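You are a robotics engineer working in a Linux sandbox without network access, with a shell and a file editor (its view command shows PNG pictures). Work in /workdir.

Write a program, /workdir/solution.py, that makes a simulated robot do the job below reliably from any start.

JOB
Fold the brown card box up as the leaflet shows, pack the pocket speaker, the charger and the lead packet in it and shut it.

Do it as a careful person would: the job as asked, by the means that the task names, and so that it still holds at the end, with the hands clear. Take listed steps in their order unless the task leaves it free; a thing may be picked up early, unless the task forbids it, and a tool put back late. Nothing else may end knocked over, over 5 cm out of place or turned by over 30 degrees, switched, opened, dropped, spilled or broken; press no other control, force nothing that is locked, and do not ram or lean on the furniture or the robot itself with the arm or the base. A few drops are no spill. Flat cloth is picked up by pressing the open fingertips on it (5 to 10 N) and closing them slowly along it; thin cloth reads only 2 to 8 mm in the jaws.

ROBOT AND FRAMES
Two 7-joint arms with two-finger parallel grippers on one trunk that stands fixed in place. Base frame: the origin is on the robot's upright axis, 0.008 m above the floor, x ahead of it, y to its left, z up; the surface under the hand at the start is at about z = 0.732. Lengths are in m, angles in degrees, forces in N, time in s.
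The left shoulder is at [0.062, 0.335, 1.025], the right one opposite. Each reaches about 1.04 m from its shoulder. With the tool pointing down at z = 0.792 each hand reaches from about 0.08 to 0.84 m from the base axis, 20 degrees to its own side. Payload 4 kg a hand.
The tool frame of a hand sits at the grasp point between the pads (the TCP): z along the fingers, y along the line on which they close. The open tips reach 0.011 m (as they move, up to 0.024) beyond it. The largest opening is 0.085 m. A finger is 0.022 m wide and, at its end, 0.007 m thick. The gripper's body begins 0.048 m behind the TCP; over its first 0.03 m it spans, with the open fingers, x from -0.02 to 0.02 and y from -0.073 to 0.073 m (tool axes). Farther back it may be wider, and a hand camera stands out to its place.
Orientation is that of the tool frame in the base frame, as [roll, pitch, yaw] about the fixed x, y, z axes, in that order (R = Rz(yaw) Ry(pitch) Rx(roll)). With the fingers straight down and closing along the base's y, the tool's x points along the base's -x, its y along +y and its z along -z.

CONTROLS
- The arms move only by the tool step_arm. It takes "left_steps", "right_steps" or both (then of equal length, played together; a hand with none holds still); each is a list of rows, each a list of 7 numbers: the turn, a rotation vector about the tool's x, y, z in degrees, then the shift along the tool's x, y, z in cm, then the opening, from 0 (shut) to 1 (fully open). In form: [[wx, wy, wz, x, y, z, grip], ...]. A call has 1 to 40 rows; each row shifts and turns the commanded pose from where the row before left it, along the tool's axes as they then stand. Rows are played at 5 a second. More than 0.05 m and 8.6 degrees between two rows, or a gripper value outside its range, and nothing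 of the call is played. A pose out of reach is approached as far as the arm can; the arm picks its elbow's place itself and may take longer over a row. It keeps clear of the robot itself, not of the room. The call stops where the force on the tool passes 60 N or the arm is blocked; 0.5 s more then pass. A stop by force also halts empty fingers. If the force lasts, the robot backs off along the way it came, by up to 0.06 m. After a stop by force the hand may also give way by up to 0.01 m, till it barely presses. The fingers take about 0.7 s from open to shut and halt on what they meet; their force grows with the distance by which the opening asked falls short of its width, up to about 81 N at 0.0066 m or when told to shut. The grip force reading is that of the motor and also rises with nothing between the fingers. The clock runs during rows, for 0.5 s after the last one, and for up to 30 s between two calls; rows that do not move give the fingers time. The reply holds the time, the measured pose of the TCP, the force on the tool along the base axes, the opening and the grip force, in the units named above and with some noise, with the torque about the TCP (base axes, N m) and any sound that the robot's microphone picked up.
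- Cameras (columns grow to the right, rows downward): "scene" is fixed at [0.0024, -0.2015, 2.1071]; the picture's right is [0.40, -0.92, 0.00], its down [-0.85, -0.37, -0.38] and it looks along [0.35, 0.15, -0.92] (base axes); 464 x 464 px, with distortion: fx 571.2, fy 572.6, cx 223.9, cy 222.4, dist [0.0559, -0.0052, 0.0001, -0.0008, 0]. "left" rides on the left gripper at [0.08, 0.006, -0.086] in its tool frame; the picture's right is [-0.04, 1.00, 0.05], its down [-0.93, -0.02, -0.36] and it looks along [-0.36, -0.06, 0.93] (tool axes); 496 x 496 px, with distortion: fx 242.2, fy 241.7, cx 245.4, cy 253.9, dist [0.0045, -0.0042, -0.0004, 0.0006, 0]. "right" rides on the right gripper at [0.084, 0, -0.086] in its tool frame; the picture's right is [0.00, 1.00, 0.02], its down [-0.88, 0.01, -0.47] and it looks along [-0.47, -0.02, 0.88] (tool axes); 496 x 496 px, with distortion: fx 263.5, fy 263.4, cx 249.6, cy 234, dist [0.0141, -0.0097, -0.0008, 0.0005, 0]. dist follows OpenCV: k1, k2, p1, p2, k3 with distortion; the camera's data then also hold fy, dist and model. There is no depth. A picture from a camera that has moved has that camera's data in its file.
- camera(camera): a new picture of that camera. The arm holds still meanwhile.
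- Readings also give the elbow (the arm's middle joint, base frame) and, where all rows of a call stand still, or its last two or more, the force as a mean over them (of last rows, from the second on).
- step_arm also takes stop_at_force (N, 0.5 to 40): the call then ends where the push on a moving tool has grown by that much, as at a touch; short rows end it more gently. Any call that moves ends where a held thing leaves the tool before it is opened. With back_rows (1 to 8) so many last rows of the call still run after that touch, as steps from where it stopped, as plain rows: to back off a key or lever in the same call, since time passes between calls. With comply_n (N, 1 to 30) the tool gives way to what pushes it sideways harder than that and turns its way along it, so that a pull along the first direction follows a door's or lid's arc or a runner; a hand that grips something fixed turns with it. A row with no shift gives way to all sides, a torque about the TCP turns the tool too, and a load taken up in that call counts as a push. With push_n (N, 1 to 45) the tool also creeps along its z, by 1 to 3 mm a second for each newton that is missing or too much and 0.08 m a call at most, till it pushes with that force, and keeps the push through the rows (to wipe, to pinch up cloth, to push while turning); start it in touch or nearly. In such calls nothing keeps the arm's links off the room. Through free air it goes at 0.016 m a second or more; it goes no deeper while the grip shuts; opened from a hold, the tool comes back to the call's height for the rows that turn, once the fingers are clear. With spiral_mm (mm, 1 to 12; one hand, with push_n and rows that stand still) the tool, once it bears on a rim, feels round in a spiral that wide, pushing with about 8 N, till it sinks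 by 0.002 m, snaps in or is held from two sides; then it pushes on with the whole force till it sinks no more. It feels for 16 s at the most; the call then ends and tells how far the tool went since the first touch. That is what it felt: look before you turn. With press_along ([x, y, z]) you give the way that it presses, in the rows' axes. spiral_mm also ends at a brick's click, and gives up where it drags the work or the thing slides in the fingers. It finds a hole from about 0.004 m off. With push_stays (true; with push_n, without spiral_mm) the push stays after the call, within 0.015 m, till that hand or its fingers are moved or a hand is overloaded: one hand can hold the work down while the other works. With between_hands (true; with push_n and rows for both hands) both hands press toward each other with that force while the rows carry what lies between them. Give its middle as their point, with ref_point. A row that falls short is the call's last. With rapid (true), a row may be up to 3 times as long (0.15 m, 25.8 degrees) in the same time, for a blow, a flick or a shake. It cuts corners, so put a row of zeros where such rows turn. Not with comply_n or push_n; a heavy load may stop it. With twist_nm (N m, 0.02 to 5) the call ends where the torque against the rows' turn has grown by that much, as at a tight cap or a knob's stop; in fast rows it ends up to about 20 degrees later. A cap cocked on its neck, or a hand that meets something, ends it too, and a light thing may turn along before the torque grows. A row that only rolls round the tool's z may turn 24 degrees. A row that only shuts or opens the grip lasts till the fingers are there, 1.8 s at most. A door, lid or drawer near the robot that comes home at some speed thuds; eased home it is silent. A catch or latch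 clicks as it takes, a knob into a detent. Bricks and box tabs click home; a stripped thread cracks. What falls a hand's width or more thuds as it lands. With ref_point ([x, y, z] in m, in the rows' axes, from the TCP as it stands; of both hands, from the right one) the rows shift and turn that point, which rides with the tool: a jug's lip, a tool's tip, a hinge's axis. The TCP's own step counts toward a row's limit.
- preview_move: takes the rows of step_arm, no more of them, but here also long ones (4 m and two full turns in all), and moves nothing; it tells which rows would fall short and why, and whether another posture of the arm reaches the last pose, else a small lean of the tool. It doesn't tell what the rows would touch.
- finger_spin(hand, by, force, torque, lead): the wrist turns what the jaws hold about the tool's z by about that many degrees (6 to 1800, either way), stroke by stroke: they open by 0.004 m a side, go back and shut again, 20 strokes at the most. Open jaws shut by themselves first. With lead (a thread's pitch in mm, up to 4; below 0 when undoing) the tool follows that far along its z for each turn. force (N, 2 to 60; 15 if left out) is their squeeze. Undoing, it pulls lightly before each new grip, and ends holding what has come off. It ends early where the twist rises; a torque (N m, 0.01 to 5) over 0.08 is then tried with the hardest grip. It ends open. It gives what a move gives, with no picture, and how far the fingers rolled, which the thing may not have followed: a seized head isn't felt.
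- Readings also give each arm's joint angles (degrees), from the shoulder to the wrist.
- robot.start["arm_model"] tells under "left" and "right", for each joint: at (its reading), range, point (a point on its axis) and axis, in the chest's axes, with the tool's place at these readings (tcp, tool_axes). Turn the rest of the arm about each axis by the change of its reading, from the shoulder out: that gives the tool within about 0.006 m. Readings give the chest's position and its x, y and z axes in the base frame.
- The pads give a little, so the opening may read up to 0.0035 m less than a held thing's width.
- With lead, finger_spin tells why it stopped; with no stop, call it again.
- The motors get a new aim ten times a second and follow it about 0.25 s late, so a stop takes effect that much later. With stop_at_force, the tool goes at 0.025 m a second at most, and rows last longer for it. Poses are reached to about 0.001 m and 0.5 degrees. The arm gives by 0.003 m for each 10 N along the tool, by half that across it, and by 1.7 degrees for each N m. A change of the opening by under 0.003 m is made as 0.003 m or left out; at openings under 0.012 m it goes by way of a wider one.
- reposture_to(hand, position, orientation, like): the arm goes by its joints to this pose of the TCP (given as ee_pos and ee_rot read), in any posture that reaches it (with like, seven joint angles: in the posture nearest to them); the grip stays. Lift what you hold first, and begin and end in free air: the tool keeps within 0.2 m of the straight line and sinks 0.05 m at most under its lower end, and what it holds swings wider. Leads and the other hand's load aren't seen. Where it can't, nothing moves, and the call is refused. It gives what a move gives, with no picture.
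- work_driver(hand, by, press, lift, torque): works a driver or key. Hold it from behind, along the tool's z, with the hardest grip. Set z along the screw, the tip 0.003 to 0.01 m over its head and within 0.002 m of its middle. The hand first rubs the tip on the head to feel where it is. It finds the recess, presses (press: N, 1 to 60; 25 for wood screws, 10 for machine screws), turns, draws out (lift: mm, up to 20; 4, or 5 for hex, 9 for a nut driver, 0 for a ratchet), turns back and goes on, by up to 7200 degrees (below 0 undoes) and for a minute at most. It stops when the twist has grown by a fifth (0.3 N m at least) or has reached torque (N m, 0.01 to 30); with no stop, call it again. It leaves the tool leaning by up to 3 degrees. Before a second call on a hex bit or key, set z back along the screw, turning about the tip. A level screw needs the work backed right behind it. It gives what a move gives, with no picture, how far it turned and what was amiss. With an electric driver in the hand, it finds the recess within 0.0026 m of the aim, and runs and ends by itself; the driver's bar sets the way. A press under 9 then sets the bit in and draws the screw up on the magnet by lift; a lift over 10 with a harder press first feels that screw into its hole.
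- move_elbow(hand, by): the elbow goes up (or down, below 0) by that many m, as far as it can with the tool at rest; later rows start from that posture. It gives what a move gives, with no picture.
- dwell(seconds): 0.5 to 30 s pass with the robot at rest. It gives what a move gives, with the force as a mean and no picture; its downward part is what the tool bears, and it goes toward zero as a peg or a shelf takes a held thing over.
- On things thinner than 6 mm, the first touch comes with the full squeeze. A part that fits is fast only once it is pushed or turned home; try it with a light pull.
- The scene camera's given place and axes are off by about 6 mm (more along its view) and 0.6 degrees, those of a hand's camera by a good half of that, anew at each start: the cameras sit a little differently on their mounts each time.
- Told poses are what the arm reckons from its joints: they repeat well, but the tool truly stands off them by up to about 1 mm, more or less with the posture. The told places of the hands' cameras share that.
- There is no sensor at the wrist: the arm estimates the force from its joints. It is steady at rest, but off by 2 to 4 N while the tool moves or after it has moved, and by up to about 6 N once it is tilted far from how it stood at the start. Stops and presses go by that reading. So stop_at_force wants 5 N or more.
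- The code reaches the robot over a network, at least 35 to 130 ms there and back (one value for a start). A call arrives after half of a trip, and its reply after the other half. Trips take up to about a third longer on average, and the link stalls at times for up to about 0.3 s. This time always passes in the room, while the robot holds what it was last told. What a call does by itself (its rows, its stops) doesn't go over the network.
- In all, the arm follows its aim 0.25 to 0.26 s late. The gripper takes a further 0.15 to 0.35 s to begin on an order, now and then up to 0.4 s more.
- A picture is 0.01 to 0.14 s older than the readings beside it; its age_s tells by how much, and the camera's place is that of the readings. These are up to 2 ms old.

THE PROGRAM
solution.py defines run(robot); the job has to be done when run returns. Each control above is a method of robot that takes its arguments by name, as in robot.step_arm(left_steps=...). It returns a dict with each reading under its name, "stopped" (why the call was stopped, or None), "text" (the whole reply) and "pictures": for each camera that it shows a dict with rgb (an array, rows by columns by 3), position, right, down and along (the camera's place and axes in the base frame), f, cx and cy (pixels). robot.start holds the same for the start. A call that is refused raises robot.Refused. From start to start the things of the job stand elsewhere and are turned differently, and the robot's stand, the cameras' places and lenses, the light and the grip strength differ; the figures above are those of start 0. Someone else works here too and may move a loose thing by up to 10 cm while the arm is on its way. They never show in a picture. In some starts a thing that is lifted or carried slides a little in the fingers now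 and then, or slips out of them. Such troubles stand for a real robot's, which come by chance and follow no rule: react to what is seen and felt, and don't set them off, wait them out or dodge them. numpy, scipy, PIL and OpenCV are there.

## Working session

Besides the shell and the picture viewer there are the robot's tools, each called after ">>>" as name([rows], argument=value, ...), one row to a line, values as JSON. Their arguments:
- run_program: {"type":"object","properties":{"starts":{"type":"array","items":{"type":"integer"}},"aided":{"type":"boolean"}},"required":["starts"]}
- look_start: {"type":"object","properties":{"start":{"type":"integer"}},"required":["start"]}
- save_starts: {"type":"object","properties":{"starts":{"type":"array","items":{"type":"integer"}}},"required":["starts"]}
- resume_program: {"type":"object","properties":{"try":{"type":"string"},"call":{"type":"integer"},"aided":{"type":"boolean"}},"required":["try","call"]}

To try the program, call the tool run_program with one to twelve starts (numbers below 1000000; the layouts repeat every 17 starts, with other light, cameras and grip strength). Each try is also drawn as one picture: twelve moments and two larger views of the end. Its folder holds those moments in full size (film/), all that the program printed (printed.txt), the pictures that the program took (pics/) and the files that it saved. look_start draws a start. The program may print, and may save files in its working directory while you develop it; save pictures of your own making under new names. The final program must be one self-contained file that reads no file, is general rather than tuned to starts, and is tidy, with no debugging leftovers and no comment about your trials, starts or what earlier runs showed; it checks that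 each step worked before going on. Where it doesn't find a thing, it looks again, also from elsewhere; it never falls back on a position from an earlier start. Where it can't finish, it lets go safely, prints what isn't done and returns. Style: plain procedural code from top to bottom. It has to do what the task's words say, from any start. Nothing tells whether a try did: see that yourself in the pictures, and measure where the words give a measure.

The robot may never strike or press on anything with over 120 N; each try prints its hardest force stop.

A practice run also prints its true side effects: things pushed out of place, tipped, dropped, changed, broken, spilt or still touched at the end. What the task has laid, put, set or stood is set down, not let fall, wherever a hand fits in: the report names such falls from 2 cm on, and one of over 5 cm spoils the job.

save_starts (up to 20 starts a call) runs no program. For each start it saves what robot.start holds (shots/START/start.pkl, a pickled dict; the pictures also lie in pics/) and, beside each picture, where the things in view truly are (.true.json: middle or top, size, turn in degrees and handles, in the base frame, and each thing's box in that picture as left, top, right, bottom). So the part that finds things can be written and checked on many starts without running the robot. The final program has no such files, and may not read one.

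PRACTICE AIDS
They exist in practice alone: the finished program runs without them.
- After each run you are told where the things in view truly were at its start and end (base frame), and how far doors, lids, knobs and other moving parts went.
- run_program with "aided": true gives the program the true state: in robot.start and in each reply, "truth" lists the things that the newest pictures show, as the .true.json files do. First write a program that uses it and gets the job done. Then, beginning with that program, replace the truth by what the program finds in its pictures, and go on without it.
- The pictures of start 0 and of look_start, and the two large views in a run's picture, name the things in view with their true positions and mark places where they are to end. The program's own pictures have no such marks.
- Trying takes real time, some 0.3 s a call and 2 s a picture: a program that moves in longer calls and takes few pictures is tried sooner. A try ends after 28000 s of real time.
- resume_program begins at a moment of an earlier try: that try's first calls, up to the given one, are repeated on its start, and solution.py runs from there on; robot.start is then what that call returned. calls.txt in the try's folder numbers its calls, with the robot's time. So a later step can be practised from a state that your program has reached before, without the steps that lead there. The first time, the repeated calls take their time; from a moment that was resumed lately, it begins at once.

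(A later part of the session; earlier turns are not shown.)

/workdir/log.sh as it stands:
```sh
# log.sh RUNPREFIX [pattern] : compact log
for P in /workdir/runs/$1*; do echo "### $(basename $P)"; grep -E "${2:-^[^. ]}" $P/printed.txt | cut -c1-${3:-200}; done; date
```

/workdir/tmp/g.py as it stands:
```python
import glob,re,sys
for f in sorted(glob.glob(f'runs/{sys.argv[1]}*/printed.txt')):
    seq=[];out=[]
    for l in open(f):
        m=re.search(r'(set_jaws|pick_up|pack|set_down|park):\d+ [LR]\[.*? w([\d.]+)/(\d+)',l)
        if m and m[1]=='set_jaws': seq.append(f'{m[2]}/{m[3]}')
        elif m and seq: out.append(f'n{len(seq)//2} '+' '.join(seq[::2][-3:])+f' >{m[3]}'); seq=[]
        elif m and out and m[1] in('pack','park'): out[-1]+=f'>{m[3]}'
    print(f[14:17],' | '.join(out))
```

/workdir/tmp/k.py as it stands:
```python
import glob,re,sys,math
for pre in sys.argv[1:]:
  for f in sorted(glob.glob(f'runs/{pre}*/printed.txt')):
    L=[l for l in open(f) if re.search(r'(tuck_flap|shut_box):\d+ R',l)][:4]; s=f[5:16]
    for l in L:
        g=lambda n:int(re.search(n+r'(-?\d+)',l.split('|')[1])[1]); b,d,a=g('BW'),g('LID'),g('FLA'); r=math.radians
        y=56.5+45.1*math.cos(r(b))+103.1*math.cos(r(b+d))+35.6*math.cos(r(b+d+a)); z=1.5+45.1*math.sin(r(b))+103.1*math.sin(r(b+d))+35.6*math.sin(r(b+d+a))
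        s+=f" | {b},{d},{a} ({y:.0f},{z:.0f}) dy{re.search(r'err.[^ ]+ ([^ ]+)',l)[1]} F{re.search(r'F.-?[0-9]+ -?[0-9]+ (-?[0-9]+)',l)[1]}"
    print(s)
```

>>> run_program(starts=[68,75,76,82,86,87,88,90,91,94,100,101], aided=true)

```text
start 68: the program ran to its end; ended at 680 s after 351 calls; force stops 0; side effects: none; picture: runs/067_start68/film.png
truly, at the start (base frame, m): brown card box middle [0.373, 0.158, 0.734], turned -114.0 degrees; pocket speaker middle [0.613, 0.419, 0.742], turned 80.0 degrees; brown card box inside top [0.375, 0.158, 0.735], turned -114.0 degrees; charger middle [0.446, 0.357, 0.743], turned 79.0 degrees; lead packet middle [0.393, -0.126, 0.741], turned 163.0 degrees; brown card box right back ear middle [0.401, 0.027, 0.734], turned to 0.0 degrees (shut 90.0, open 0.0); brown card box right side middle [0.329, 0.058, 0.734], turned to 0.0 degrees (shut 90.0, open 0.0); brown card box right lid wing middle [0.476, 0.006, 0.734], turned to 0.0 degrees (shut 90.0, open 0.0); brown card box back wall middle [0.446, 0.126, 0.734], turned to -0.0 degrees (shut 90.0, open 0.0); brown card box right front ear middle [0.254, 0.091, 0.734], turned to -0.0 degrees (shut 90.0, open 0.0); brown card box lid middle [0.514, 0.097, 0.734], turned to -0.0 degrees (shut 90.0, open 0.0); brown card box front wall middle [0.3, 0.19, 0.734], turned to -0.0 degrees (shut 90.0, open 0.0); brown card box lid flap middle [0.577, 0.069, 0.734], turned to 0.0 degrees (shut 90.0, open 0.0); brown card box wall top middle [0.277, 0.2, 0.734], turned to -0.0 degrees (shut 90.0, open 0.0); brown card box inner wall middle [0.253, 0.211, 0.734], turned to -0.0 degrees (shut 90.0, open 0.0); brown card box left back ear middle [0.489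, 0.227, 0.734], turned to 0.0 degrees (shut 90.0, open 0.0)
truly, at the end (base frame, m): brown card box left lid wing middle [0.434, 0.345, 0.761], turned to 95.2 degrees (shut 90.0, open 0.0); brown card box left side middle [0.43, 0.351, 0.756], turned to 91.7 degrees (shut 90.0, open 0.0); brown card box right lid wing middle [0.408, 0.185, 0.761], turned to 91.9 degrees (shut 90.0, open 0.0); brown card box right back ear middle [0.459, 0.197, 0.756], turned to 89.4 degrees (shut 90.0, open 0.0); brown card box right side middle [0.403, 0.18, 0.756], turned to 89.7 degrees (shut 90.0, open 0.0); brown card box lid middle [0.423, 0.265, 0.777], turned to 94.4 degrees (shut 90.0, open 0.0); brown card box wall top middle [0.363, 0.274, 0.779], turned to 90.7 degrees (shut 90.0, open 0.0); brown card box back wall middle [0.473, 0.257, 0.756], turned to 87.3 degrees (shut 90.0, open 0.0); brown card box lid flap middle [0.372, 0.273, 0.757], turned to 85.2 degrees (shut 90.0, open 0.0); brown card box inner wall middle [0.367, 0.274, 0.756], turned to 88.4 degrees (shut 90.0, open 0.0); brown card box front wall middle [0.36, 0.275, 0.756], turned to 89.3 degrees (shut 90.0, open 0.0); leaflet middle [0.657, -0.23, 0.865], turned -84.0 degrees
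truly, parts that move: brown card box right back ear turns from 90 (shut) to 0 (open) degrees: 0 at the start, -1.4 to 153.8 on the way, 89.4 at the end; brown card box right side turns from 90 (shut) to 0 (open) degrees: 0 at the start, 0 to 135 on the way, 89.7 at the end; brown card box right lid wing turns from 90 (shut) to 0 (open) degrees: 0 at the start, 0 to 158.4 on the way, 91.9 at the end; brown card box back wall turns from 90 (shut) to 0 (open) degrees: -0 at the start, -0.3 to 90 on the way, 87.3 at the end; brown card box right front ear turns from 90 (shut) to 0 (open) degrees: -0 at the start, -1.5 to 153.8 on the way, 89.6 at the end; brown card box lid turns from 90 (shut) to 0 (open) degrees: -0 at the start, -0 to 94.4 on the way, 94.4 at the end; brown card box front wall turns from 90 (shut) to 0 (open) degrees: -0 at the start, -0 to 90.6 on the way, 89.3 at the end; brown card box lid flap turns from 90 (shut) to 0 (open) degrees: 0 at the start, -0.6 to 117.3 on the way, 85.2 at the end

start 75: the program ran to its end; ended at 792 s after 450 calls; force stops 0; side effects: none; picture: runs/067_start75/film.png
truly, at the start (base frame, m): brown card box middle [0.416, 0.137, 0.734], turned 104.0 degrees; pocket speaker middle [0.462, -0.221, 0.743], turned 131.0 degrees; brown card box inside top [0.414, 0.136, 0.735], turned 104.0 degrees; charger middle [0.247, 0.335, 0.742], turned -124.0 degrees; lead packet middle [0.462, 0.435, 0.741], turned 6.0 degrees; leaflet middle [0.658, -0.208, 0.865], turned -88.0 degrees; brown card box right front ear middle [0.469, 0.262, 0.734], turned to -0.0 degrees (shut 90.0, open 0.0); wash basket middle [0.667, -0.64, 0.772], turned -85.0 degrees; brown card box right side middle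 [0.389, 0.243, 0.734], turned to 0.0 degrees (shut 90.0, open 0.0)
truly, at the end (base frame, m): brown card box inside top [0.421, 0.236, 0.735], turned -104.0 degrees; brown card box left lid wing middle [0.444, 0.315, 0.761], turned to 89.8 degrees (shut 90.0, open 0.0); brown card box left side middle [0.44, 0.321, 0.756], turned to 89.6 degrees (shut 90.0, open 0.0); brown card box right back ear middle [0.457, 0.164, 0.756], turned to 89.4 degrees (shut 90.0, open 0.0); brown card box right lid wing middle [0.405, 0.156, 0.761], turned to 91.2 degrees (shut 90.0, open 0.0); brown card box lid middle [0.426, 0.235, 0.777], turned to 94.5 degrees (shut 90.0, open 0.0); brown card box right side middle [0.399, 0.152, 0.756], turned to 89.6 degrees (shut 90.0, open 0.0); brown card box wall top middle [0.367, 0.249, 0.779], turned to 89.6 degrees (shut 90.0, open 0.0); brown card box back wall middle [0.475, 0.223, 0.756], turned to 87.3 degrees (shut 90.0, open 0.0); brown card box lid flap middle [0.375, 0.247, 0.757], turned to 85.1 degrees (shut 90.0, open 0.0); brown card box inner wall middle [0.371, 0.248, 0.757], turned to 89.5 degrees (shut 90.0, open 0.0); brown card box front wall middle [0.364, 0.25, 0.756], turned to 89.3 degrees (shut 90.0, open 0.0); leaflet middle [0.658, -0.208, 0.865], turned -88.0 degrees
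truly, parts that move: brown card box right front ear turns from 90 (shut) to 0 (open) degrees: -0 at the start, -0.9 to 153.7 on the way, 89.6 at the end; brown card box right side turns from 90 (shut) to 0 (open) degrees: 0 at the start, 0 to 134.6 on the way, 89.6 at the end; brown card box right back ear turns from 90 (shut) to 0 (open) degrees: 0 at the start, -0.9 to 152.8 on the way, 89.4 at the end; brown card box right lid wing turns from 90 (shut) to 0 (open) degrees: 0 at the start, -0.2 to 158.3 on the way, 91.2 at the end; brown card box front wall turns from 90 (shut) to 0 (open) degrees: -0 at the start, -0 to 90.7 on the way, 89.3 at the end; brown card box wall top turns from 90 (shut) to 0 (open) degrees: -0 at the start, -0 to 98.2 on the way, 89.6 at the end; brown card box inner wall turns from 90 (shut) to 0 (open) degrees: -0 at the start, -8.5 to 107.7 on the way, 89.5 at the end; brown card box left front ear turns from 90 (shut) to 0 (open) degrees: -0 at the start, -2.5 to 154.5 on the way, 89.6 at the end

start 76: the program ran to its end; ended at 653 s after 358 calls; force stops 0; side effects: none; picture: runs/067_start76/film.png
truly, at the start (base frame, m): brown card box middle [0.632, 0.032, 0.747], turned -98.0 degrees; pocket speaker middle [0.669, -0.266, 0.757], turned 41.0 degrees; brown card box inside top [0.634, 0.032, 0.749], turned -98.0 degrees; charger middle [0.601, 0.291, 0.755], turned -102.0 degrees; lead packet middle [0.738, 0.21, 0.754], turned -112.0 degrees; brown card box right front ear middle [0.537, -0.065, 0.747], turned to -0.0 degrees (shut 90.0, open 0.0); brown card box right side middle [0.618, -0.076, 0.747], turned to 0.0 degrees (shut 90.0, open 0.0); brown card box left front ear middle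 [0.565, 0.151, 0.747], turned to -0.0 degrees (shut 90.0, open 0.0); brown card box inner wall middle [0.503, 0.049, 0.747], turned to 0.0 degrees (shut 90.0, open 0.0); brown card box wall top middle [0.528, 0.046, 0.747], turned to -0.0 degrees (shut 90.0, open 0.0); brown card box right back ear middle [0.696, -0.086, 0.747], turned to 0.0 degrees (shut 90.0, open 0.0); brown card box front wall middle [0.553, 0.043, 0.747], turned to -0.0 degrees (shut 90.0, open 0.0); brown card box left side middle [0.646, 0.141, 0.747], turned to 0.0 degrees (shut 90.0, open 0.0); brown card box right lid wing middle [0.774, -0.085, 0.747], turned to 0.0 degrees (shut 90.0, open 0.0); brown card box back wall middle [0.711, 0.022, 0.747], turned to -0.0 degrees (shut 90.0, open 0.0); leaflet middle [0.845, -0.4, 0.878], turned -94.0 degrees
truly, at the end (base frame, m): brown card box inside top [0.567, 0.075, 0.749], turned -83.0 degrees; brown card box right lid wing middle [0.579, -0.005, 0.777], turned to 91.8 degrees (shut 90.0, open 0.0); brown card box left lid wing middle [0.56, 0.157, 0.777], turned to 89.5 degrees (shut 90.0, open 0.0); brown card box right side middle [0.575, -0.011, 0.77], turned to 89.3 degrees (shut 90.0, open 0.0); brown card box left side middle [0.555, 0.161, 0.77], turned to 89.3 degrees (shut 90.0, open 0.0); brown card box lid middle [0.572, 0.076, 0.793], turned to 91.6 degrees (shut 90.0, open 0.0); brown card box wall top middle [0.512, 0.069, 0.793], turned to 73.7 degrees (shut 90.0, open 0.0); brown card box back wall middle [0.623, 0.082, 0.77], turned to 87.1 degrees (shut 90.0, open 0.0); brown card box lid flap middle [0.52, 0.07, 0.777], turned to 87.8 degrees (shut 90.0, open 0.0); brown card box inner wall middle [0.516, 0.069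, 0.772], turned to 105.1 degrees (shut 90.0, open 0.0); brown card box front wall middle [0.509, 0.069, 0.77], turned to 89.6 degrees (shut 90.0, open 0.0)
truly, parts that move: brown card box right front ear turns from 90 (shut) to 0 (open) degrees: -0 at the start, -2.9 to 152.9 on the way, 89.6 at the end; brown card box right side turns from 90 (shut) to 0 (open) degrees: 0 at the start, 0 to 135.8 on the way, 89.3 at the end; brown card box left front ear turns from 90 (shut) to 0 (open) degrees: -0 at the start, -2.1 to 155.2 on the way, 89.6 at the end; brown card box inner wall turns from 90 (shut) to 0 (open) degrees: 0 at the start, -2.7 to 123.2 on the way, 105.1 at the end; brown card box wall top turns from 90 (shut) to 0 (open) degrees: -0 at the start, -0 to 79.5 on the way, 73.7 at the end; brown card box right back ear turns from 90 (shut) to 0 (open) degrees: 0 at the start, -2.9 to 152 on the way, 88.6 at the end; brown card box front wall turns from 90 (shut) to 0 (open) degrees: -0 at the start, -0 to 90.7 on the way, 89.6 at the end; brown card box left side turns from 90 (shut) to 0 (open) degrees: 0 at the start, 0 to 135.4 on the way, 89.3 at the end

start 82: the program ran to its end; ended at 763 s after 425 calls; force stops 0; side effects: none; picture: runs/067_start82/film.png
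truly, at the start (base frame, m): brown card box middle [0.548, -0.146, 0.742], turned -83.0 degrees; pocket speaker middle [0.374, 0.043, 0.75], turned 81.0 degrees; brown card box inside top [0.55, -0.145, 0.743], turned -83.0 degrees; charger middle [0.539, 0.088, 0.75], turned 34.0 degrees; lead packet middle [0.424, -0.332, 0.749], turned 0.0 degrees; brown card box left side middle [0.535, -0.037, 0.742], turned to 0.0 degrees (shut 90.0, open 0.0); brown card box left back ear middle [0.613, -0.028, 0.742], turned to 0.0 degrees (shut 90.0, open 0.0); brown card box left front ear middle [0.454, -0.047, 0.742], turned to -0.0 degrees (shut 90.0, open 0.0); brown card box right front ear middle [0.479, -0.263, 0.742], turned to -0.0 degrees (shut 90.0, open 0.0); brown card box left lid wing middle [0.691, -0.03, 0.742], turned to 0.0 degrees (shut 90.0, open 0.0); brown card box right side middle [0.561, -0.254, 0.742], turned to 0.0 degrees (shut 90.0, open 0.0); brown card box wall top middle [0.443, -0.158, 0.742], turned to -0.0 degrees (shut 90.0, open 0.0); brown card box inner wall middle [0.418, -0.161, 0.742], turned to 0.0 degrees (shut 90.0, open 0.0); brown card box front wall middle [0.469, -0.155, 0.742], turned to -0.0 degrees (shut 90.0, open 0.0); brown card box back wall middle [0.627, -0.136, 0.742], turned to -0.0 degrees (shut 90.0, open 0.0); brown card box right back ear middle [0.639, -0.245, 0.742], turned to 0.0 degrees (shut 90.0, open 0.0)
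truly, at the end (base frame, m): brown card box middle [0.469, -0.007, 0.742], turned -84.0 degrees; brown card box right lid wing middle [0.481, -0.089, 0.783], turned to 89.0 degrees (shut 90.0, open 0.0); brown card box left lid wing middle [0.465, 0.075, 0.783], turned to 89.4 degrees (shut 90.0, open 0.0); brown card box lid flap middle [0.413, -0.013, 0.818], turned to -15.8 degrees (shut 90.0, open 0.0); brown card box lid middle [0.479, -0.006, 0.798], turned to 81.5 degrees (shut 90.0, open 0.0); brown card box right side middle [0.477, -0.093, 0.764], turned to 91.5 degrees (shut 90.0, open 0.0); brown card box left side middle [0.461, 0.078, 0.764], turned to 91.7 degrees (shut 90.0, open 0.0); brown card box wall top middle [0.416, -0.012, 0.788], turned to 74.8 degrees (shut 90.0, open 0.0); brown card box back wall middle [0.527, -0.002, 0.764], turned to 85.9 degrees (shut 90.0, open 0.0); brown card box inner wall middle [0.42, -0.012, 0.766], turned to 104.0 degrees (shut 90.0, open 0.0); brown card box front wall middle [0.413, -0.013, 0.764], turned to 89.6 degrees (shut 90.0, open 0.0)
truly, parts that move: brown card box left side turns from 90 (shut) to 0 (open) degrees: 0 at the start, 0 to 134.6 on the way, 91.7 at the end; brown card box left back ear turns from 90 (shut) to 0 (open) degrees: 0 at the start, -0.8 to 151.3 on the way, 89.4 at the end; brown card box left front ear turns from 90 (shut) to 0 (open) degrees: -0 at the start, -0.9 to 153.6 on the way, 89.6 at the end; brown card box right front ear turns from 90 (shut) to 0 (open) degrees: -0 at the start, -2.2 to 153.9 on the way, 89.6 at the end; brown card box left lid wing turns from 90 (shut) to 0 (open) degrees: 0 at the start, -0.3 to 157.8 on the way, 89.4 at the end; brown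 card box right side turns from 90 (shut) to 0 (open) degrees: 0 at the start, 0 to 135.4 on the way, 91.5 at the end; brown card box wall top turns from 90 (shut) to 0 (open) degrees: -0 at the start, -0 to 79.5 on the way, 74.8 at the end; brown card box inner wall turns from 90 (shut) to 0 (open) degrees: 0 at the start, -2.9 to 122.7 on the way, 104 at the end

start 86: the program ran to its end; ended at 664 s after 384 calls; force stops 0; side effects: none; picture: runs/067_start86/film.png
truly, at the start (base frame, m): brown card box middle [0.501, -0.023, 0.75], turned -72.0 degrees; pocket speaker middle [0.687, 0.281, 0.759], turned -144.0 degrees; brown card box inside top [0.503, -0.022, 0.752], turned -72.0 degrees; charger middle [0.509, -0.279, 0.759], turned -149.0 degrees; lead packet middle [0.613, 0.22, 0.759], turned 75.0 degrees; brown card box left back ear middle [0.542, 0.105, 0.75], turned to 0.0 degrees (shut 90.0, open 0.0); brown card box left side middle [0.467, 0.081, 0.75], turned to 0.0 degrees (shut 90.0, open 0.0); brown card box left lid wing middle [0.619, 0.118, 0.75], turned to 0.0 degrees (shut 90.0, open 0.0); brown card box left front ear middle [0.39, 0.056, 0.75], turned to -0.0 degrees (shut 90.0, open 0.0); brown card box back wall middle [0.576, 0.001, 0.75], turned to -0.0 degrees (shut 90.0, open 0.0); brown card box lid middle [0.647, 0.024, 0.75], turned to -0.0 degrees (shut 90.0, open 0.0); brown card box right front ear middle [0.457, -0.152, 0.75], turned to -0.0 degrees (shut 90.0, open 0.0); brown card box lid flap middle [0.713, 0.046, 0.75], turned to 0.0 degrees (shut 90.0, open 0.0); brown card box front wall middle [0.426, -0.047, 0.75], turned to -0.0 degrees (shut 90.0, open 0.0); brown card box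 right side middle [0.535, -0.127, 0.75], turned to 0.0 degrees (shut 90.0, open 0.0); brown card box wall top middle [0.401, -0.055, 0.75], turned to -0.0 degrees (shut 90.0, open 0.0)
truly, at the end (base frame, m): brown card box middle [0.491, 0.106, 0.75], turned -86.0 degrees; brown card box right lid wing middle [0.502, 0.025, 0.777], turned to 91.6 degrees (shut 90.0, open 0.0); brown card box right side middle [0.497, 0.02, 0.773], turned to 89.5 degrees (shut 90.0, open 0.0); brown card box left lid wing middle [0.49, 0.189, 0.777], turned to 88.3 degrees (shut 90.0, open 0.0); brown card box left side middle [0.485, 0.193, 0.773], turned to 89.5 degrees (shut 90.0, open 0.0); brown card box lid middle [0.498, 0.107, 0.794], turned to 94.5 degrees (shut 90.0, open 0.0); brown card box wall top middle [0.438, 0.102, 0.796], turned to 82.5 degrees (shut 90.0, open 0.0); brown card box back wall middle [0.548, 0.11, 0.773], turned to 87.3 degrees (shut 90.0, open 0.0); brown card box lid flap middle [0.446, 0.103, 0.774], turned to 85.1 degrees (shut 90.0, open 0.0); brown card box inner wall middle [0.441, 0.103, 0.774], turned to 96.5 degrees (shut 90.0, open 0.0); brown card box front wall middle [0.434, 0.102, 0.773], turned to 89.4 degrees (shut 90.0, open 0.0); leaflet middle [0.766, -0.371, 0.882], turned -87.0 degrees
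truly, parts that move: brown card box left back ear turns from 90 (shut) to 0 (open) degrees: 0 at the start, -2.2 to 151.3 on the way, 89.5 at the end; brown card box left side turns from 90 (shut) to 0 (open) degrees: 0 at the start, 0 to 135.5 on the way, 89.5 at the end; brown card box left lid wing turns from 90 (shut) to 0 (open) degrees: 0 at the start, 0 to 151.1 on the way, 88.3 at the end; brown card box left front ear turns from 90 (shut) to 0 (open) degrees: -0 at the start, -2.3 to 153.4 on the way, 89.6 at the end; brown card box back wall turns from 90 (shut) to 0 (open) degrees: -0 at the start, -0.6 to 90.4 on the way, 87.3 at the end; brown card box lid turns from 90 (shut) to 0 (open) degrees: -0 at the start, -0 to 94.5 on the way, 94.5 at the end; brown card box right front ear turns from 90 (shut) to 0 (open) degrees: -0 at the start, -2.6 to 155.8 on the way, 89.6 at the end; brown card box lid flap turns from 90 (shut) to 0 (open) degrees: 0 at the start, -0.5 to 117.6 on the way, 85.1 at the end

start 87: the program ran to its end; ended at 770 s after 434 calls; force stops 0; side effects: lead packet broken; picture: runs/067_start87/film.png
truly, at the start (base frame, m): brown card box middle [0.522, -0.073, 0.739], turned -73.0 degrees; pocket speaker middle [0.576, -0.282, 0.747], turned 86.0 degrees; brown card box inside top [0.523, -0.072, 0.74], turned -73.0 degrees; charger middle [0.408, 0.163, 0.747], turned 19.0 degrees; lead packet middle [0.563, 0.164, 0.746], turned 63.0 degrees; brown card box left back ear middle [0.565, 0.054, 0.739], turned to 0.0 degrees (shut 90.0, open 0.0); brown card box left side middle [0.489, 0.031, 0.739], turned to 0.0 degrees (shut 90.0, open 0.0); brown card box left lid wing middle [0.641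, 0.067, 0.739], turned to 0.0 degrees (shut 90.0, open 0.0); brown card box left front ear middle [0.411, 0.007, 0.739], turned to -0.0 degrees (shut 90.0, open 0.0); brown card box right front ear middle [0.476, -0.201, 0.739], turned to -0.0 degrees (shut 90.0, open 0.0); brown card box wall top middle [0.421, -0.104, 0.739], turned to -0.0 degrees (shut 90.0, open 0.0); brown card box inner wall middle [0.397, -0.111, 0.739], turned to 0.0 degrees (shut 90.0, open 0.0); brown card box front wall middle [0.446, -0.096, 0.739], turned to -0.0 degrees (shut 90.0, open 0.0); brown card box right side middle [0.554, -0.177, 0.739], turned to 0.0 degrees (shut 90.0, open 0.0); brown card box back wall middle [0.597, -0.049, 0.739], turned to -0.0 degrees (shut 90.0, open 0.0); brown card box lid middle [0.668, -0.028, 0.739], turned to -0.0 degrees (shut 90.0, open 0.0)
truly, at the end (base frame, m): brown card box right lid wing middle [0.491, -0.101, 0.768], turned to 89.3 degrees (shut 90.0, open 0.0); brown card box left lid wing middle [0.49, 0.063, 0.768], turned to 91.5 degrees (shut 90.0, open 0.0); brown card box right side middle [0.487, -0.105, 0.761], turned to 89.4 degrees (shut 90.0, open 0.0); brown card box left side middle [0.485, 0.068, 0.761], turned to 89.3 degrees (shut 90.0, open 0.0); brown card box lid middle [0.493, -0.018, 0.784], turned to 92.6 degrees (shut 90.0, open 0.0); brown card box wall top middle [0.432, -0.019, 0.784], turned to 85.4 degrees (shut 90.0, open 0.0); brown card box back wall middle [0.544, -0.018, 0.761], turned to 87.2 degrees (shut 90.0, open 0.0); brown card box lid flap middle [0.441, -0.019, 0.766], turned to 86.9 degrees (shut 90.0, open 0.0); brown card box inner wall middle [0.436, -0.019, 0.762], turned to 93.7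 degrees (shut 90.0, open 0.0); brown card box front wall middle [0.429, -0.019, 0.761], turned to 89.4 degrees (shut 90.0, open 0.0); leaflet middle [0.743, -0.426, 0.87], turned -95.0 degrees
truly, parts that move: brown card box left back ear turns from 90 (shut) to 0 (open) degrees: 0 at the start, -3.1 to 152.4 on the way, 89.3 at the end; brown card box left side turns from 90 (shut) to 0 (open) degrees: 0 at the start, 0 to 135.9 on the way, 89.3 at the end; brown card box left lid wing turns from 90 (shut) to 0 (open) degrees: 0 at the start, 0 to 155.5 on the way, 91.5 at the end; brown card box left front ear turns from 90 (shut) to 0 (open) degrees: -0 at the start, -3.1 to 153.4 on the way, 89.6 at the end; brown card box right front ear turns from 90 (shut) to 0 (open) degrees: -0 at the start, -3.4 to 154.3 on the way, 89.6 at the end; brown card box wall top turns from 90 (shut) to 0 (open) degrees: -0 at the start, -0 to 89 on the way, 85.4 at the end; brown card box inner wall turns from 90 (shut) to 0 (open) degrees: 0 at the start, -6.2 to 108.1 on the way, 93.7 at the end; brown card box front wall turns from 90 (shut) to 0 (open) degrees: -0 at the start, -0 to 90.6 on the way, 89.4 at the end

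start 88: the program ran to its end; ended at 727 s after 402 calls; force stops 0; side effects: none; picture: runs/067_start88/film.png
truly, at the start (base frame, m): brown card box middle [0.368, 0.115, 0.743], turned -79.0 degrees; pocket speaker middle [0.352, 0.42, 0.752], turned 169.0 degrees; brown card box inside top [0.37, 0.115, 0.745], turned -79.0 degrees; charger middle [0.384, -0.169, 0.751], turned 139.0 degrees; lead packet middle [0.541, 0.297, 0.751], turned -149.0 degrees; brown card box right back ear middle [0.466, 0.023, 0.743], turned to 0.0 degrees (shut 90.0, open 0.0); brown card box right side middle [0.389, 0.008, 0.743], turned to 0.0 degrees (shut 90.0, open 0.0); brown card box right lid wing middle [0.54, 0.049, 0.743], turned to 0.0 degrees (shut 90.0, open 0.0); brown card box right front ear middle [0.309, -0.008, 0.743], turned to -0.0 degrees (shut 90.0, open 0.0); brown card box back wall middle [0.446, 0.13, 0.743], turned to -0.0 degrees (shut 90.0, open 0.0); brown card box lid middle [0.518, 0.144, 0.743], turned to -0.0 degrees (shut 90.0, open 0.0); brown card box front wall middle [0.29, 0.099, 0.743], turned to -0.0 degrees (shut 90.0, open 0.0); leaflet middle [0.644, -0.281, 0.875], turned -89.0 degrees; brown card box wall top middle [0.265, 0.094, 0.743], turned to -0.0 degrees (shut 90.0, open 0.0); brown card box lid flap middle [0.586, 0.158, 0.743], turned to 0.0 degrees (shut 90.0, open 0.0); brown card box inner wall middle [0.24, 0.09, 0.743], turned to 0.0 degrees (shut 90.0, open 0.0)
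truly, at the end (base frame, m): brown card box middle [0.408, 0.22, 0.743], turned -86.0 degrees; brown card box right lid wing middle [0.419, 0.139, 0.771], turned to 91.2 degrees (shut 90.0, open 0.0); brown card box left lid wing middle [0.407, 0.302, 0.771], turned to 90.0 degrees (shut 90.0, open 0.0); brown card box right side middle [0.415, 0.134, 0.766], turned to 89.6 degrees (shut 90.0, open 0.0); brown card box left side middle [0.401, 0.307, 0.766], turned to 89.4 degrees (shut 90.0, open 0.0); brown card box lid middle [0.415, 0.221, 0.787], turned to 94.1 degrees (shut 90.0, open 0.0); brown card box wall top middle [0.355, 0.216, 0.789], turned to 89.2 degrees (shut 90.0, open 0.0); brown card box back wall middle [0.466, 0.225, 0.766], turned to 87.3 degrees (shut 90.0, open 0.0); brown card box left front ear middle [0.35, 0.274, 0.766], turned to 89.6 degrees (shut 90.0, open 0.0); brown card box lid flap middle [0.363, 0.217, 0.768], turned to 85.5 degrees (shut 90.0, open 0.0); brown card box inner wall middle [0.359, 0.216, 0.766], turned to 89.9 degrees (shut 90.0, open 0.0); brown card box front wall middle [0.351, 0.216, 0.766], turned to 89.3 degrees (shut 90.0, open 0.0)
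truly, parts that move: brown card box right back ear turns from 90 (shut) to 0 (open) degrees: 0 at the start, -3 to 154.2 on the way, 89.4 at the end; brown card box right side turns from 90 (shut) to 0 (open) degrees: 0 at the start, 0 to 135.9 on the way, 89.6 at the end; brown card box right lid wing turns from 90 (shut) to 0 (open) degrees: 0 at the start, 0 to 157 on the way, 91.2 at the end; brown card box right front ear turns from 90 (shut) to 0 (open) degrees: -0 at the start, -3 to 153.9 on the way, 89.6 at the end; brown card box back wall turns from 90 (shut) to 0 (open) degrees: -0 at the start, -0.3 to 90.4 on the way, 87.3 at the end; brown card box lid turns from 90 (shut) to 0 (open) degrees: -0 at the start, -0 to 94.1 on the way, 94.1 at the end; brown card box front wall turns from 90 (shut) to 0 (open) degrees: -0 at the start, -0 to 90.8 on the way, 89.3 at the end; brown card box wall top turns from 90 (shut) to 0 (open) degrees: -0 at the start, -0 to 93.9 on the way, 89.2 at the end

start 90: the program ran to its end; ended at 647 s after 375 calls; force stops 0; side effects: none; picture: runs/067_start90/film.png
truly, at the start (base frame, m): brown card box middle [0.541, -0.096, 0.735], turned 100.0 degrees; pocket speaker middle [0.643, 0.076, 0.743], turned 144.0 degrees; brown card box inside top [0.54, -0.096, 0.736], turned 100.0 degrees; charger middle [0.464, 0.148, 0.743], turned -159.0 degrees; lead packet middle [0.326, -0.302, 0.743], turned -171.0 degrees; leaflet middle [0.539, -0.53, 0.866], turned -86.0 degrees; brown card box left back ear middle [0.483, -0.217, 0.735], turned to 0.0 degrees (shut 90.0, open 0.0); brown card box left side middle [0.56, -0.203, 0.735], turned to 0.0 degrees (shut 90.0, open 0.0);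 brown card box left lid wing middle [0.405, -0.219, 0.735], turned to 0.0 degrees (shut 90.0, open 0.0); brown card box left front ear middle [0.641, -0.189, 0.735], turned to -0.0 degrees (shut 90.0, open 0.0); brown card box right side middle [0.522, 0.012, 0.735], turned to 0.0 degrees (shut 90.0, open 0.0); brown card box right front ear middle [0.603, 0.026, 0.735], turned to -0.0 degrees (shut 90.0, open 0.0); brown card box right back ear middle [0.445, -0.002, 0.735], turned to 0.0 degrees (shut 90.0, open 0.0); brown card box back wall middle [0.463, -0.109, 0.735], turned to -0.0 degrees (shut 90.0, open 0.0); brown card box lid middle [0.39, -0.122, 0.735], turned to -0.0 degrees (shut 90.0, open 0.0); brown card box right lid wing middle [0.371, -0.026, 0.735], turned to 0.0 degrees (shut 90.0, open 0.0)
truly, at the end (base frame, m): brown card box middle [0.474, 0.031, 0.735], turned -93.0 degrees; pocket speaker middle [0.483, 0.072, 0.746], turned 112.0 degrees; brown card box inside top [0.476, 0.031, 0.736], turned -93.0 degrees; charger middle [0.459, 0.299, 0.743], turned -159.0 degrees; lead packet middle [0.326, -0.302, 0.743], turned -171.0 degrees; brown card box left lid wing middle [0.615, 0.105, 0.795], turned to 92.6 degrees (shut 90.0, open 0.0); brown card box left side middle [0.478, 0.118, 0.758], turned to 89.0 degrees (shut 90.0, open 0.0); brown card box left back ear middle [0.531, 0.089, 0.758], turned to 88.0 degrees (shut 90.0, open 0.0); leaflet middle [0.539, -0.53, 0.866], turned -86.0 degrees; brown card box wall top middle [0.421, 0.033, 0.781], turned to 80.8 degrees (shut 90.0, open 0.0); brown card box lid flap middle [0.659, 0.021, 0.822], turned to 68.0 degrees (shut 90.0, open 0.0); brown card box lid middle [0.616,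 0.023, 0.78], turned to 0.4 degrees (shut 90.0, open 0.0); brown card box back wall middle [0.551, 0.027, 0.745], turned to 27.5 degrees (shut 90.0, open 0.0); brown card box inner wall middle [0.424, 0.033, 0.759], turned to 98.2 degrees (shut 90.0, open 0.0); brown card box front wall middle [0.417, 0.034, 0.758], turned to 89.4 degrees (shut 90.0, open 0.0)
truly, parts that move: brown card box left back ear turns from 90 (shut) to 0 (open) degrees: 0 at the start, -0.6 to 151.3 on the way, 88 at the end; brown card box left side turns from 90 (shut) to 0 (open) degrees: 0 at the start, 0 to 134.4 on the way, 89 at the end; brown card box left lid wing turns from 90 (shut) to 0 (open) degrees: 0 at the start, 0 to 157.5 on the way, 92.6 at the end; brown card box left front ear turns from 90 (shut) to 0 (open) degrees: -0 at the start, -0.6 to 153.6 on the way, 89.6 at the end; brown card box right side turns from 90 (shut) to 0 (open) degrees: 0 at the start, 0 to 135.5 on the way, 89 at the end; brown card box right front ear turns from 90 (shut) to 0 (open) degrees: -0 at the start, -2.4 to 154.9 on the way, 89.6 at the end; brown card box right back ear turns from 90 (shut) to 0 (open) degrees: 0 at the start, -2.3 to 154.9 on the way, 90.7 at the end; brown card box back wall turns from 90 (shut) to 0 (open) degrees: -0 at the start, -0.4 to 87.6 on the way, 27.5 at the end

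start 91: the program ran to its end; ended at 685 s after 391 calls; force stops 0; side effects: none; picture: runs/067_start91/film.png
truly, at the start (base frame, m): brown card box middle [0.461, 0.165, 0.738], turned -43.0 degrees; pocket speaker middle [0.535, 0.434, 0.746], turned -28.0 degrees; brown card box inside top [0.462, 0.166, 0.739], turned -43.0 degrees; charger middle [0.47, -0.052, 0.746], turned -33.0 degrees; lead packet middle [0.374, 0.472, 0.746], turned -14.0 degrees; brown card box inner wall middle [0.371, 0.07, 0.738], turned to 0.0 degrees (shut 90.0, open 0.0); brown card box wall top middle [0.389, 0.088, 0.738], turned to -0.0 degrees (shut 90.0, open 0.0); brown card box front wall middle [0.407, 0.107, 0.738], turned to -0.0 degrees (shut 90.0, open 0.0); brown card box right front ear middle [0.484, 0.031, 0.738], turned to -0.0 degrees (shut 90.0, open 0.0); brown card box left front ear middle [0.326, 0.18, 0.738], turned to -0.0 degrees (shut 90.0, open 0.0); brown card box right side middle [0.541, 0.09, 0.738], turned to 0.0 degrees (shut 90.0, open 0.0); brown card box left side middle [0.382, 0.24, 0.738], turned to 0.0 degrees (shut 90.0, open 0.0); brown card box left lid wing middle [0.497, 0.345, 0.738], turned to 0.0 degrees (shut 90.0, open 0.0); brown card box back wall middle [0.516, 0.222, 0.738], turned to -0.0 degrees (shut 90.0, open 0.0); brown card box right back ear middle [0.594, 0.147, 0.738], turned to 0.0 degrees (shut 90.0, open 0.0); brown card box left back ear middle [0.436, 0.297, 0.738], turned to 0.0 degrees (shut 90.0, open 0.0)
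truly, at the end (base frame, m): brown card box inside top [0.443, 0.198, 0.739], turned -85.0 degrees; brown card box right lid wing middle [0.453, 0.117, 0.765], turned to 92.1 degrees (shut 90.0, open 0.0); brown card box left lid wing middle [0.44, 0.28, 0.765], turned to 89.2 degrees (shut 90.0, open 0.0); brown card box right side middle [0.449, 0.111, 0.761], turned to 89.5 degrees (shut 90.0, open 0.0); brown card box left back ear middle [0.49, 0.263, 0.761], turned to 89.4 degrees (shut 90.0, open 0.0); brown card box left side middle [0.434, 0.284, 0.761], turned to 89.5 degrees (shut 90.0, open 0.0); brown card box lid middle [0.449, 0.198, 0.781], turned to 94.5 degrees (shut 90.0, open 0.0); brown card box back wall middle [0.499, 0.203, 0.761], turned to 87.3 degrees (shut 90.0, open 0.0); brown card box wall top middle [0.388, 0.193, 0.784], turned to 73.7 degrees (shut 90.0, open 0.0); brown card box lid flap middle [0.397, 0.194, 0.761], turned to 85.1 degrees (shut 90.0, open 0.0); brown card box inner wall middle [0.392, 0.194, 0.763], turned to 105.0 degrees (shut 90.0, open 0.0); brown card box front wall middle [0.385, 0.193, 0.761], turned to 89.6 degrees (shut 90.0, open 0.0); leaflet middle [0.796, -0.126, 0.869], turned -76.0 degrees
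truly, parts that move: brown card box inner wall turns from 90 (shut) to 0 (open) degrees: 0 at the start, -5.1 to 122 on the way, 105 at the end; brown card box wall top turns from 90 (shut) to 0 (open) degrees: -0 at the start, -0 to 89.7 on the way, 73.7 at the end; brown card box front wall turns from 90 (shut) to 0 (open) degrees: -0 at the start, -0.2 to 90.8 on the way, 89.6 at the end; brown card box right front ear turns from 90 (shut) to 0 (open) degrees: -0 at the start, -0.8 to 155.2 on the way, 89.6 at the end; brown card box left front ear turns from 90 (shut) to 0 (open) degrees: -0 at the start, -1.7 to 155.6 on the way, 89.6 at the end; brown card box right side turns from 90 (shut) to 0 (open) degrees: 0 at the start, 0 to 134.6 on the way, 89.5 at the end; brown card box left side turns from 90 (shut) to 0 (open) degrees: 0 at the start, 0 to 135.1 on the way, 89.5 at the end; brown card box left lid wing turns from 90 (shut) to 0 (open) degrees: 0 at the start, -0.1 to 152.6 on the way, 89.2 at the end

start 94: the program ran to its end; ended at 737 s after 408 calls; force stops 0; side effects: none; picture: runs/067_start94/film.png
truly, at the start (base frame, m): brown card box middle [0.514, 0.035, 0.751], turned 69.0 degrees; pocket speaker middle [0.702, 0.226, 0.76], turned 81.0 degrees; brown card box inside top [0.513, 0.035, 0.753], turned 69.0 degrees; charger middle [0.362, -0.129, 0.759], turned 53.0 degrees; lead packet middle [0.47, 0.225, 0.759], turned -51.0 degrees; brown card box right back ear middle [0.481, 0.165, 0.751], turned to 0.0 degrees (shut 90.0, open 0.0); brown card box right side middle [0.554, 0.136, 0.751], turned to 0.0 degrees (shut 90.0, open 0.0); brown card box right lid wing middle [0.405, 0.183, 0.751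], turned to 0.0 degrees (shut 90.0, open 0.0); brown card box left side middle [0.475, -0.067, 0.751], turned to 0.0 degrees (shut 90.0, open 0.0); brown card box left back ear middle [0.401, -0.038, 0.751], turned to 0.0 degrees (shut 90.0, open 0.0); brown card box left front ear middle [0.551, -0.097, 0.751], turned to -0.0 degrees (shut 90.0, open 0.0); brown card box right front ear middle [0.63, 0.106, 0.751], turned to -0.0 degrees (shut 90.0, open 0.0); brown card box left lid wing middle [0.334, 0.0, 0.751], turned to 0.0 degrees (shut 90.0, open 0.0); brown card box back wall middle [0.441, 0.064, 0.751], turned to -0.0 degrees (shut 90.0, open 0.0); brown card box lid middle [0.372, 0.091, 0.751], turned to -0.0 degrees (shut 90.0, open 0.0); brown card box front wall middle [0.588, 0.006, 0.751], turned to -0.0 degrees (shut 90.0, open 0.0)
truly, at the end (base frame, m): brown card box middle [0.462, 0.094, 0.751], turned -87.0 degrees; brown card box inside top [0.464, 0.095, 0.753], turned -87.0 degrees; brown card box right lid wing middle [0.471, 0.014, 0.782], turned to 93.2 degrees (shut 90.0, open 0.0); brown card box left lid wing middle [0.461, 0.177, 0.782], turned to 88.6 degrees (shut 90.0, open 0.0); brown card box right side middle [0.467, 0.008, 0.774], turned to 89.2 degrees (shut 90.0, open 0.0); brown card box left side middle [0.457, 0.181, 0.774], turned to 89.2 degrees (shut 90.0, open 0.0); brown card box lid middle [0.469, 0.095, 0.798], turned to 91.2 degrees (shut 90.0, open 0.0); brown card box wall top middle [0.408, 0.091, 0.797], turned to 84.2 degrees (shut 90.0, open 0.0); brown card box back wall middle [0.52, 0.098, 0.774], turned to 87.0 degrees (shut 90.0, open 0.0); brown card box lid flap middle [0.417, 0.092, 0.781],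 turned to 88.1 degrees (shut 90.0, open 0.0); brown card box inner wall middle [0.412, 0.092, 0.775], turned to 94.8 degrees (shut 90.0, open 0.0); brown card box front wall middle [0.405, 0.091, 0.774], turned to 89.4 degrees (shut 90.0, open 0.0); leaflet middle [0.708, -0.375, 0.883], turned -95.0 degrees
truly, parts that move: brown card box right back ear turns from 90 (shut) to 0 (open) degrees: 0 at the start, -2.3 to 151.9 on the way, 89.3 at the end; brown card box right side turns from 90 (shut) to 0 (open) degrees: 0 at the start, 0 to 135.5 on the way, 89.2 at the end; brown card box right lid wing turns from 90 (shut) to 0 (open) degrees: 0 at the start, 0 to 159.8 on the way, 93.2 at the end; brown card box left side turns from 90 (shut) to 0 (open) degrees: 0 at the start, 0 to 135.4 on the way, 89.2 at the end; brown card box left back ear turns from 90 (shut) to 0 (open) degrees: 0 at the start, -2.2 to 152.7 on the way, 89.3 at the end; brown card box left front ear turns from 90 (shut) to 0 (open) degrees: -0 at the start, -2.2 to 155.9 on the way, 89.6 at the end; brown card box right front ear turns from 90 (shut) to 0 (open) degrees: -0 at the start, -2.3 to 153.7 on the way, 89.6 at the end; brown card box left lid wing turns from 90 (shut) to 0 (open) degrees: 0 at the start, -0.2 to 151 on the way, 88.6 at the end

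start 100: the program ran to its end; ended at 695 s after 382 calls; force stops 0; side effects: none; picture: runs/067_start100/film.png
truly, at the start (base frame, m): brown card box middle [0.506, -0.006, 0.75], turned -76.0 degrees; pocket speaker middle [0.539, -0.192, 0.759], turned 73.0 degrees; brown card box inside top [0.507, -0.005, 0.752], turned -76.0 degrees; charger middle [0.648, 0.201, 0.759], turned 144.0 degrees; lead packet middle [0.37, 0.175, 0.758], turned -130.0 degrees; brown card box right front ear middle [0.454, -0.132, 0.75], turned to -0.0 degrees (shut 90.0, open 0.0); brown card box left side middle [0.479, 0.1, 0.75], turned to 0.0 degrees (shut 90.0, open 0.0); brown card box left back ear middle [0.555, 0.119, 0.75], turned to 0.0 degrees (shut 90.0, open 0.0); brown card box right side middle [0.533, -0.112, 0.75], turned to 0.0 degrees (shut 90.0, open 0.0); brown card box wall top middle [0.404, -0.032, 0.75], turned to -0.0 degrees (shut 90.0, open 0.0); brown card box front wall middle [0.429, -0.026, 0.75], turned to -0.0 degrees (shut 90.0, open 0.0); brown card box inner wall middle [0.379, -0.038, 0.75], turned to 0.0 degrees (shut 90.0, open 0.0); brown card box left front ear middle [0.4, 0.079, 0.75], turned to -0.0 degrees (shut 90.0, open 0.0); brown card box left lid wing middle [0.632, 0.128, 0.75], turned to 0.0 degrees (shut 90.0, open 0.0); brown card box right back ear middle [0.609, -0.092, 0.75], turned to 0.0 degrees (shut 90.0, open 0.0); brown card box back wall middle [0.583, 0.014, 0.75], turned to -0.0 degrees (shut 90.0, open 0.0)
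truly, at the end (base frame, m): brown card box right lid wing middle [0.479, 0.025, 0.782], turned to 90.1 degrees (shut 90.0, open 0.0); brown card box left lid wing middle [0.468, 0.189, 0.782], turned to 90.3 degrees (shut 90.0, open 0.0); brown card box right side middle [0.476, 0.02, 0.773], turned to 89.1 degrees (shut 90.0, open 0.0); brown card box left side middle [0.464, 0.193, 0.773], turned to 89.8 degrees (shut 90.0, open 0.0); brown card box lid middle [0.477, 0.107, 0.798], turned to 90.6 degrees (shut 90.0, open 0.0); brown card box wall top middle [0.416, 0.103, 0.796], turned to 82.1 degrees (shut 90.0, open 0.0); brown card box back wall middle [0.527, 0.111, 0.773], turned to 87.0 degrees (shut 90.0, open 0.0); brown card box lid flap middle [0.425, 0.104, 0.782], turned to 88.5 degrees (shut 90.0, open 0.0); brown card box inner wall middle [0.42, 0.103, 0.774], turned to 96.9 degrees (shut 90.0, open 0.0); brown card box front wall middle [0.413, 0.103, 0.773], turned to 89.4 degrees (shut 90.0, open 0.0); leaflet middle [0.729, -0.354, 0.882], turned -91.0 degrees
truly, parts that move: brown card box right front ear turns from 90 (shut) to 0 (open) degrees: -0 at the start, -2.7 to 154.8 on the way, 89.6 at the end; brown card box left side turns from 90 (shut) to 0 (open) degrees: 0 at the start, 0 to 135.6 on the way, 89.8 at the end; brown card box left back ear turns from 90 (shut) to 0 (open) degrees: 0 at the start, -2.5 to 151.1 on the way, 89.4 at the end; brown card box right side turns from 90 (shut) to 0 (open) degrees: 0 at the start, 0 to 135.7 on the way, 89.1 at the end; brown card box wall top turns from 90 (shut) to 0 (open) degrees: -0 at the start, -0 to 87.9 on the way, 82.1 at the end; brown card box front wall turns from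 90 (shut) to 0 (open) degrees: -0 at the start, -0 to 90.7 on the way, 89.4 at the end; brown card box inner wall turns from 90 (shut) to 0 (open) degrees: 0 at the start, -3.8 to 123.2 on the way, 96.9 at the end; brown card box left front ear turns from 90 (shut) to 0 (open) degrees: -0 at the start, -2.5 to 154.8 on the way, 89.6 at the end

start 101: the program ran to its end; ended at 714 s after 396 calls; force stops 0; side effects: none; picture: runs/067_start101/film.png
truly, at the start (base frame, m): brown card box middle [0.505, 0.029, 0.738], turned -89.0 degrees; pocket speaker middle [0.451, 0.19, 0.747], turned -172.0 degrees; brown card box inside top [0.507, 0.029, 0.74], turned -89.0 degrees; charger middle [0.567, 0.191, 0.747], turned 15.0 degrees; lead packet middle [0.544, -0.208, 0.745], turned -114.0 degrees; brown card box left side middle [0.504, 0.139, 0.738], turned to 0.0 degrees (shut 90.0, open 0.0); brown card box right side middle [0.506, -0.08, 0.738], turned to 0.0 degrees (shut 90.0, open 0.0); brown card box left front ear middle [0.422, 0.138, 0.738], turned to -0.0 degrees (shut 90.0, open 0.0); brown card box left back ear middle [0.583, 0.139, 0.738], turned to 0.0 degrees (shut 90.0, open 0.0); brown card box right front ear middle [0.424, -0.08, 0.738], turned to -0.0 degrees (shut 90.0, open 0.0); brown card box right back ear middle [0.585, -0.079, 0.738], turned to 0.0 degrees (shut 90.0, open 0.0); brown card box left lid wing middle [0.66, 0.129, 0.738], turned to 0.0 degrees (shut 90.0, open 0.0); brown card box right lid wing middle [0.662, -0.067, 0.738], turned to 0.0 degrees (shut 90.0, open 0.0); brown card box front wall middle [0.426, 0.029, 0.738], turned to -0.0 degrees (shut 90.0, open 0.0); brown card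 box back wall middle [0.584, 0.03, 0.738], turned to -0.0 degrees (shut 90.0, open 0.0); brown card box wall top middle [0.4, 0.028, 0.738], turned to -0.0 degrees (shut 90.0, open 0.0)
truly, at the end (base frame, m): brown card box left lid wing middle [0.479, 0.172, 0.766], turned to 87.7 degrees (shut 90.0, open 0.0); brown card box left side middle [0.474, 0.177, 0.761], turned to 89.4 degrees (shut 90.0, open 0.0); brown card box right lid wing middle [0.457, 0.01, 0.766], turned to 94.6 degrees (shut 90.0, open 0.0); brown card box right back ear middle [0.507, 0.023, 0.761], turned to 89.4 degrees (shut 90.0, open 0.0); brown card box right side middle [0.451, 0.005, 0.761], turned to 89.4 degrees (shut 90.0, open 0.0); brown card box lid middle [0.47, 0.09, 0.782], turned to 94.0 degrees (shut 90.0, open 0.0); brown card box wall top middle [0.41, 0.098, 0.784], turned to 74.9 degrees (shut 90.0, open 0.0); brown card box back wall middle [0.52, 0.083, 0.761], turned to 87.3 degrees (shut 90.0, open 0.0); brown card box lid flap middle [0.418, 0.097, 0.763], turned to 85.6 degrees (shut 90.0, open 0.0); brown card box inner wall middle [0.413, 0.097, 0.763], turned to 103.9 degrees (shut 90.0, open 0.0); brown card box front wall middle [0.406, 0.098, 0.761], turned to 89.6 degrees (shut 90.0, open 0.0); leaflet middle [0.786, -0.306, 0.869], turned -82.0 degrees
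truly, parts that move: brown card box left side turns from 90 (shut) to 0 (open) degrees: 0 at the start, 0 to 135.4 on the way, 89.4 at the end; brown card box right side turns from 90 (shut) to 0 (open) degrees: 0 at the start, 0 to 135.1 on the way, 89.4 at the end; brown card box left front ear turns from 90 (shut) to 0 (open) degrees: -0 at the start, -2.2 to 155.6 on the way, 89.6 at the end; brown card box left back ear turns from 90 (shut) to 0 (open) degrees: 0 at the start, -2.2 to 154.3 on the way, 89.5 at the end; brown card box right front ear turns from 90 (shut) to 0 (open) degrees: -0 at the start, -1.6 to 151.6 on the way, 89.6 at the end; brown card box right back ear turns from 90 (shut) to 0 (open) degrees: 0 at the start, -1.5 to 152 on the way, 89.4 at the end; brown card box left lid wing turns from 90 (shut) to 0 (open) degrees: 0 at the start, -0.2 to 149.7 on the way, 87.7 at the end; brown card box right lid wing turns from 90 (shut) to 0 (open) degrees: 0 at the start, 0 to 163.7 on the way, 94.6 at the end
```

```bash
cd /workdir; ./log.sh 067 '^(>>|[a-z]|St|Tr|The)' 110 | grep -v 'click, click\|held thing left'; python3 tmp/g.py 067_start87; python3 tmp/k.py 067 | cut -c1-200
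```

```text
### 067_start100
The box is folded, packed and shut.
### 067_start101
the pocket speaker has slipped out; trying again
The box is folded, packed and shut.
### 067_start68
The box is folded, packed and shut.
### 067_start75
The box is folded, packed and shut.
### 067_start76
The box is folded, packed and shut.
### 067_start82
the back wall is not folded; trying again
the lid is not folded; trying again
Stopped, as the lid is not folded. Not done: shutting the box
### 067_start86
The box is folded, packed and shut.
### 067_start87
The box is folded, packed and shut.
### 067_start88
The box is folded, packed and shut.
### 067_start90
the charger can't be made out; trying again
the charger can't be made out; trying again
Stopped, as the charger can't be made out. Not done: packing the charger, packing the lead packet, shutting th
### 067_start91
the pocket speaker is not between the fingers; trying again
The box is folded, packed and shut.
### 067_start94
The box is folded, packed and shut.
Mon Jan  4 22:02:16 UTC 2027
87/ n3 47.1/0 44.8/3 44.8/22 >21>21 | n27 48.6/1 48.3/3 48.3/2 >2>2 | n5 56.2/0 53.6/2 53.6/21 >21>20 | n3 48.3/0 45.2/0 44.8/16 >17>16 | n9 48.3/2 47.9/4 47.9/6 >6>6
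067_start10 | 90,64,115 (-37,56) dy-0.6 F2 | 90,78,103 (-44,32) dy-0.6 F4 | 90,80,97 (-47,29) dy-1.6 F0 | 90,90,90 (-47,11) dy-1.6 F1
067_start10 | 90,65,115 (-37,55) dy-1.2 F2 | 90,78,103 (-44,32) dy-1.2 F7 | 86,85,92 (-47,27) dy-6.1 F2 | 87,94,86 (-46,9) dy-11.2 F4
067_start68 | 89,64,114 (-36,58) dy-2.3 F4 | 90,79,104 (-43,31) dy-2.3 F3 | 86,84,92 (-47,29) dy-8.5 F1 | 87,94,85 (-47,9) dy-11.5 F3
067_start75 | 90,65,116 (-36,55) dy-1.2 F0 | 90,78,106 (-42,33) dy-2.2 F4 | 87,85,92 (-47,25) dy-6.3 F-0 | 87,94,85 (-47,9) dy-10.7 F1
067_start76 | 90,66,115 (-37,53) dy-0.5 F4 | 90,78,104 (-43,32) dy-0.5 F9 | 90,80,97 (-47,29) dy-2.5 F4 | 90,90,90 (-47,11) dy-2.5 F6
067_start82 | 84,69,71 (-56,68) dy1.0 F26 | 88,89,6 (-80,50) dy15.1 F3 | 91,81,38 (-77,43) dy-0.9 F2 | 90,86,20 (-81,44) dy-0.9 F12
067_start86 | 89,66,115 (-36,55) dy-1.2 F0 | 90,77,106 (-42,34) dy-1.2 F7 | 87,85,92 (-47,25) dy-6.3 F1 | 87,94,86 (-46,9) dy-11.3 F2
067_start87 | 90,64,112 (-39,56) dy-0.8 F-1 | 90,80,102 (-44,29) dy-0.8 F2 | 90,81,96 (-47,27) dy-2.8 F0 | 89,92,88 (-46,9) dy-2.8 F2
067_start88 | 89,66,119 (-34,55) dy-1.3 F3 | 90,78,100 (-46,32) dy-1.3 F6 | 88,83,94 (-47,27) dy-3.4 F2 | 87,94,86 (-46,9) dy-10.4 F2
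067_start90
067_start91 | 89,65,117 (-35,56) dy-2.4 F3 | 90,76,109 (-40,36) dy-2.3 F7 | 87,85,92 (-47,25) dy-7.4 F1 | 87,94,85 (-47,9) dy-12.3 F4
067_start94 | 90,65,112 (-39,55) dy-1.3 F3 | 90,78,99 (-46,32) dy-1.3 F2 | 90,81,96 (-47,27) dy-2.4 F1 | 90,91,89 (-47,9) dy-2.4 F4
```

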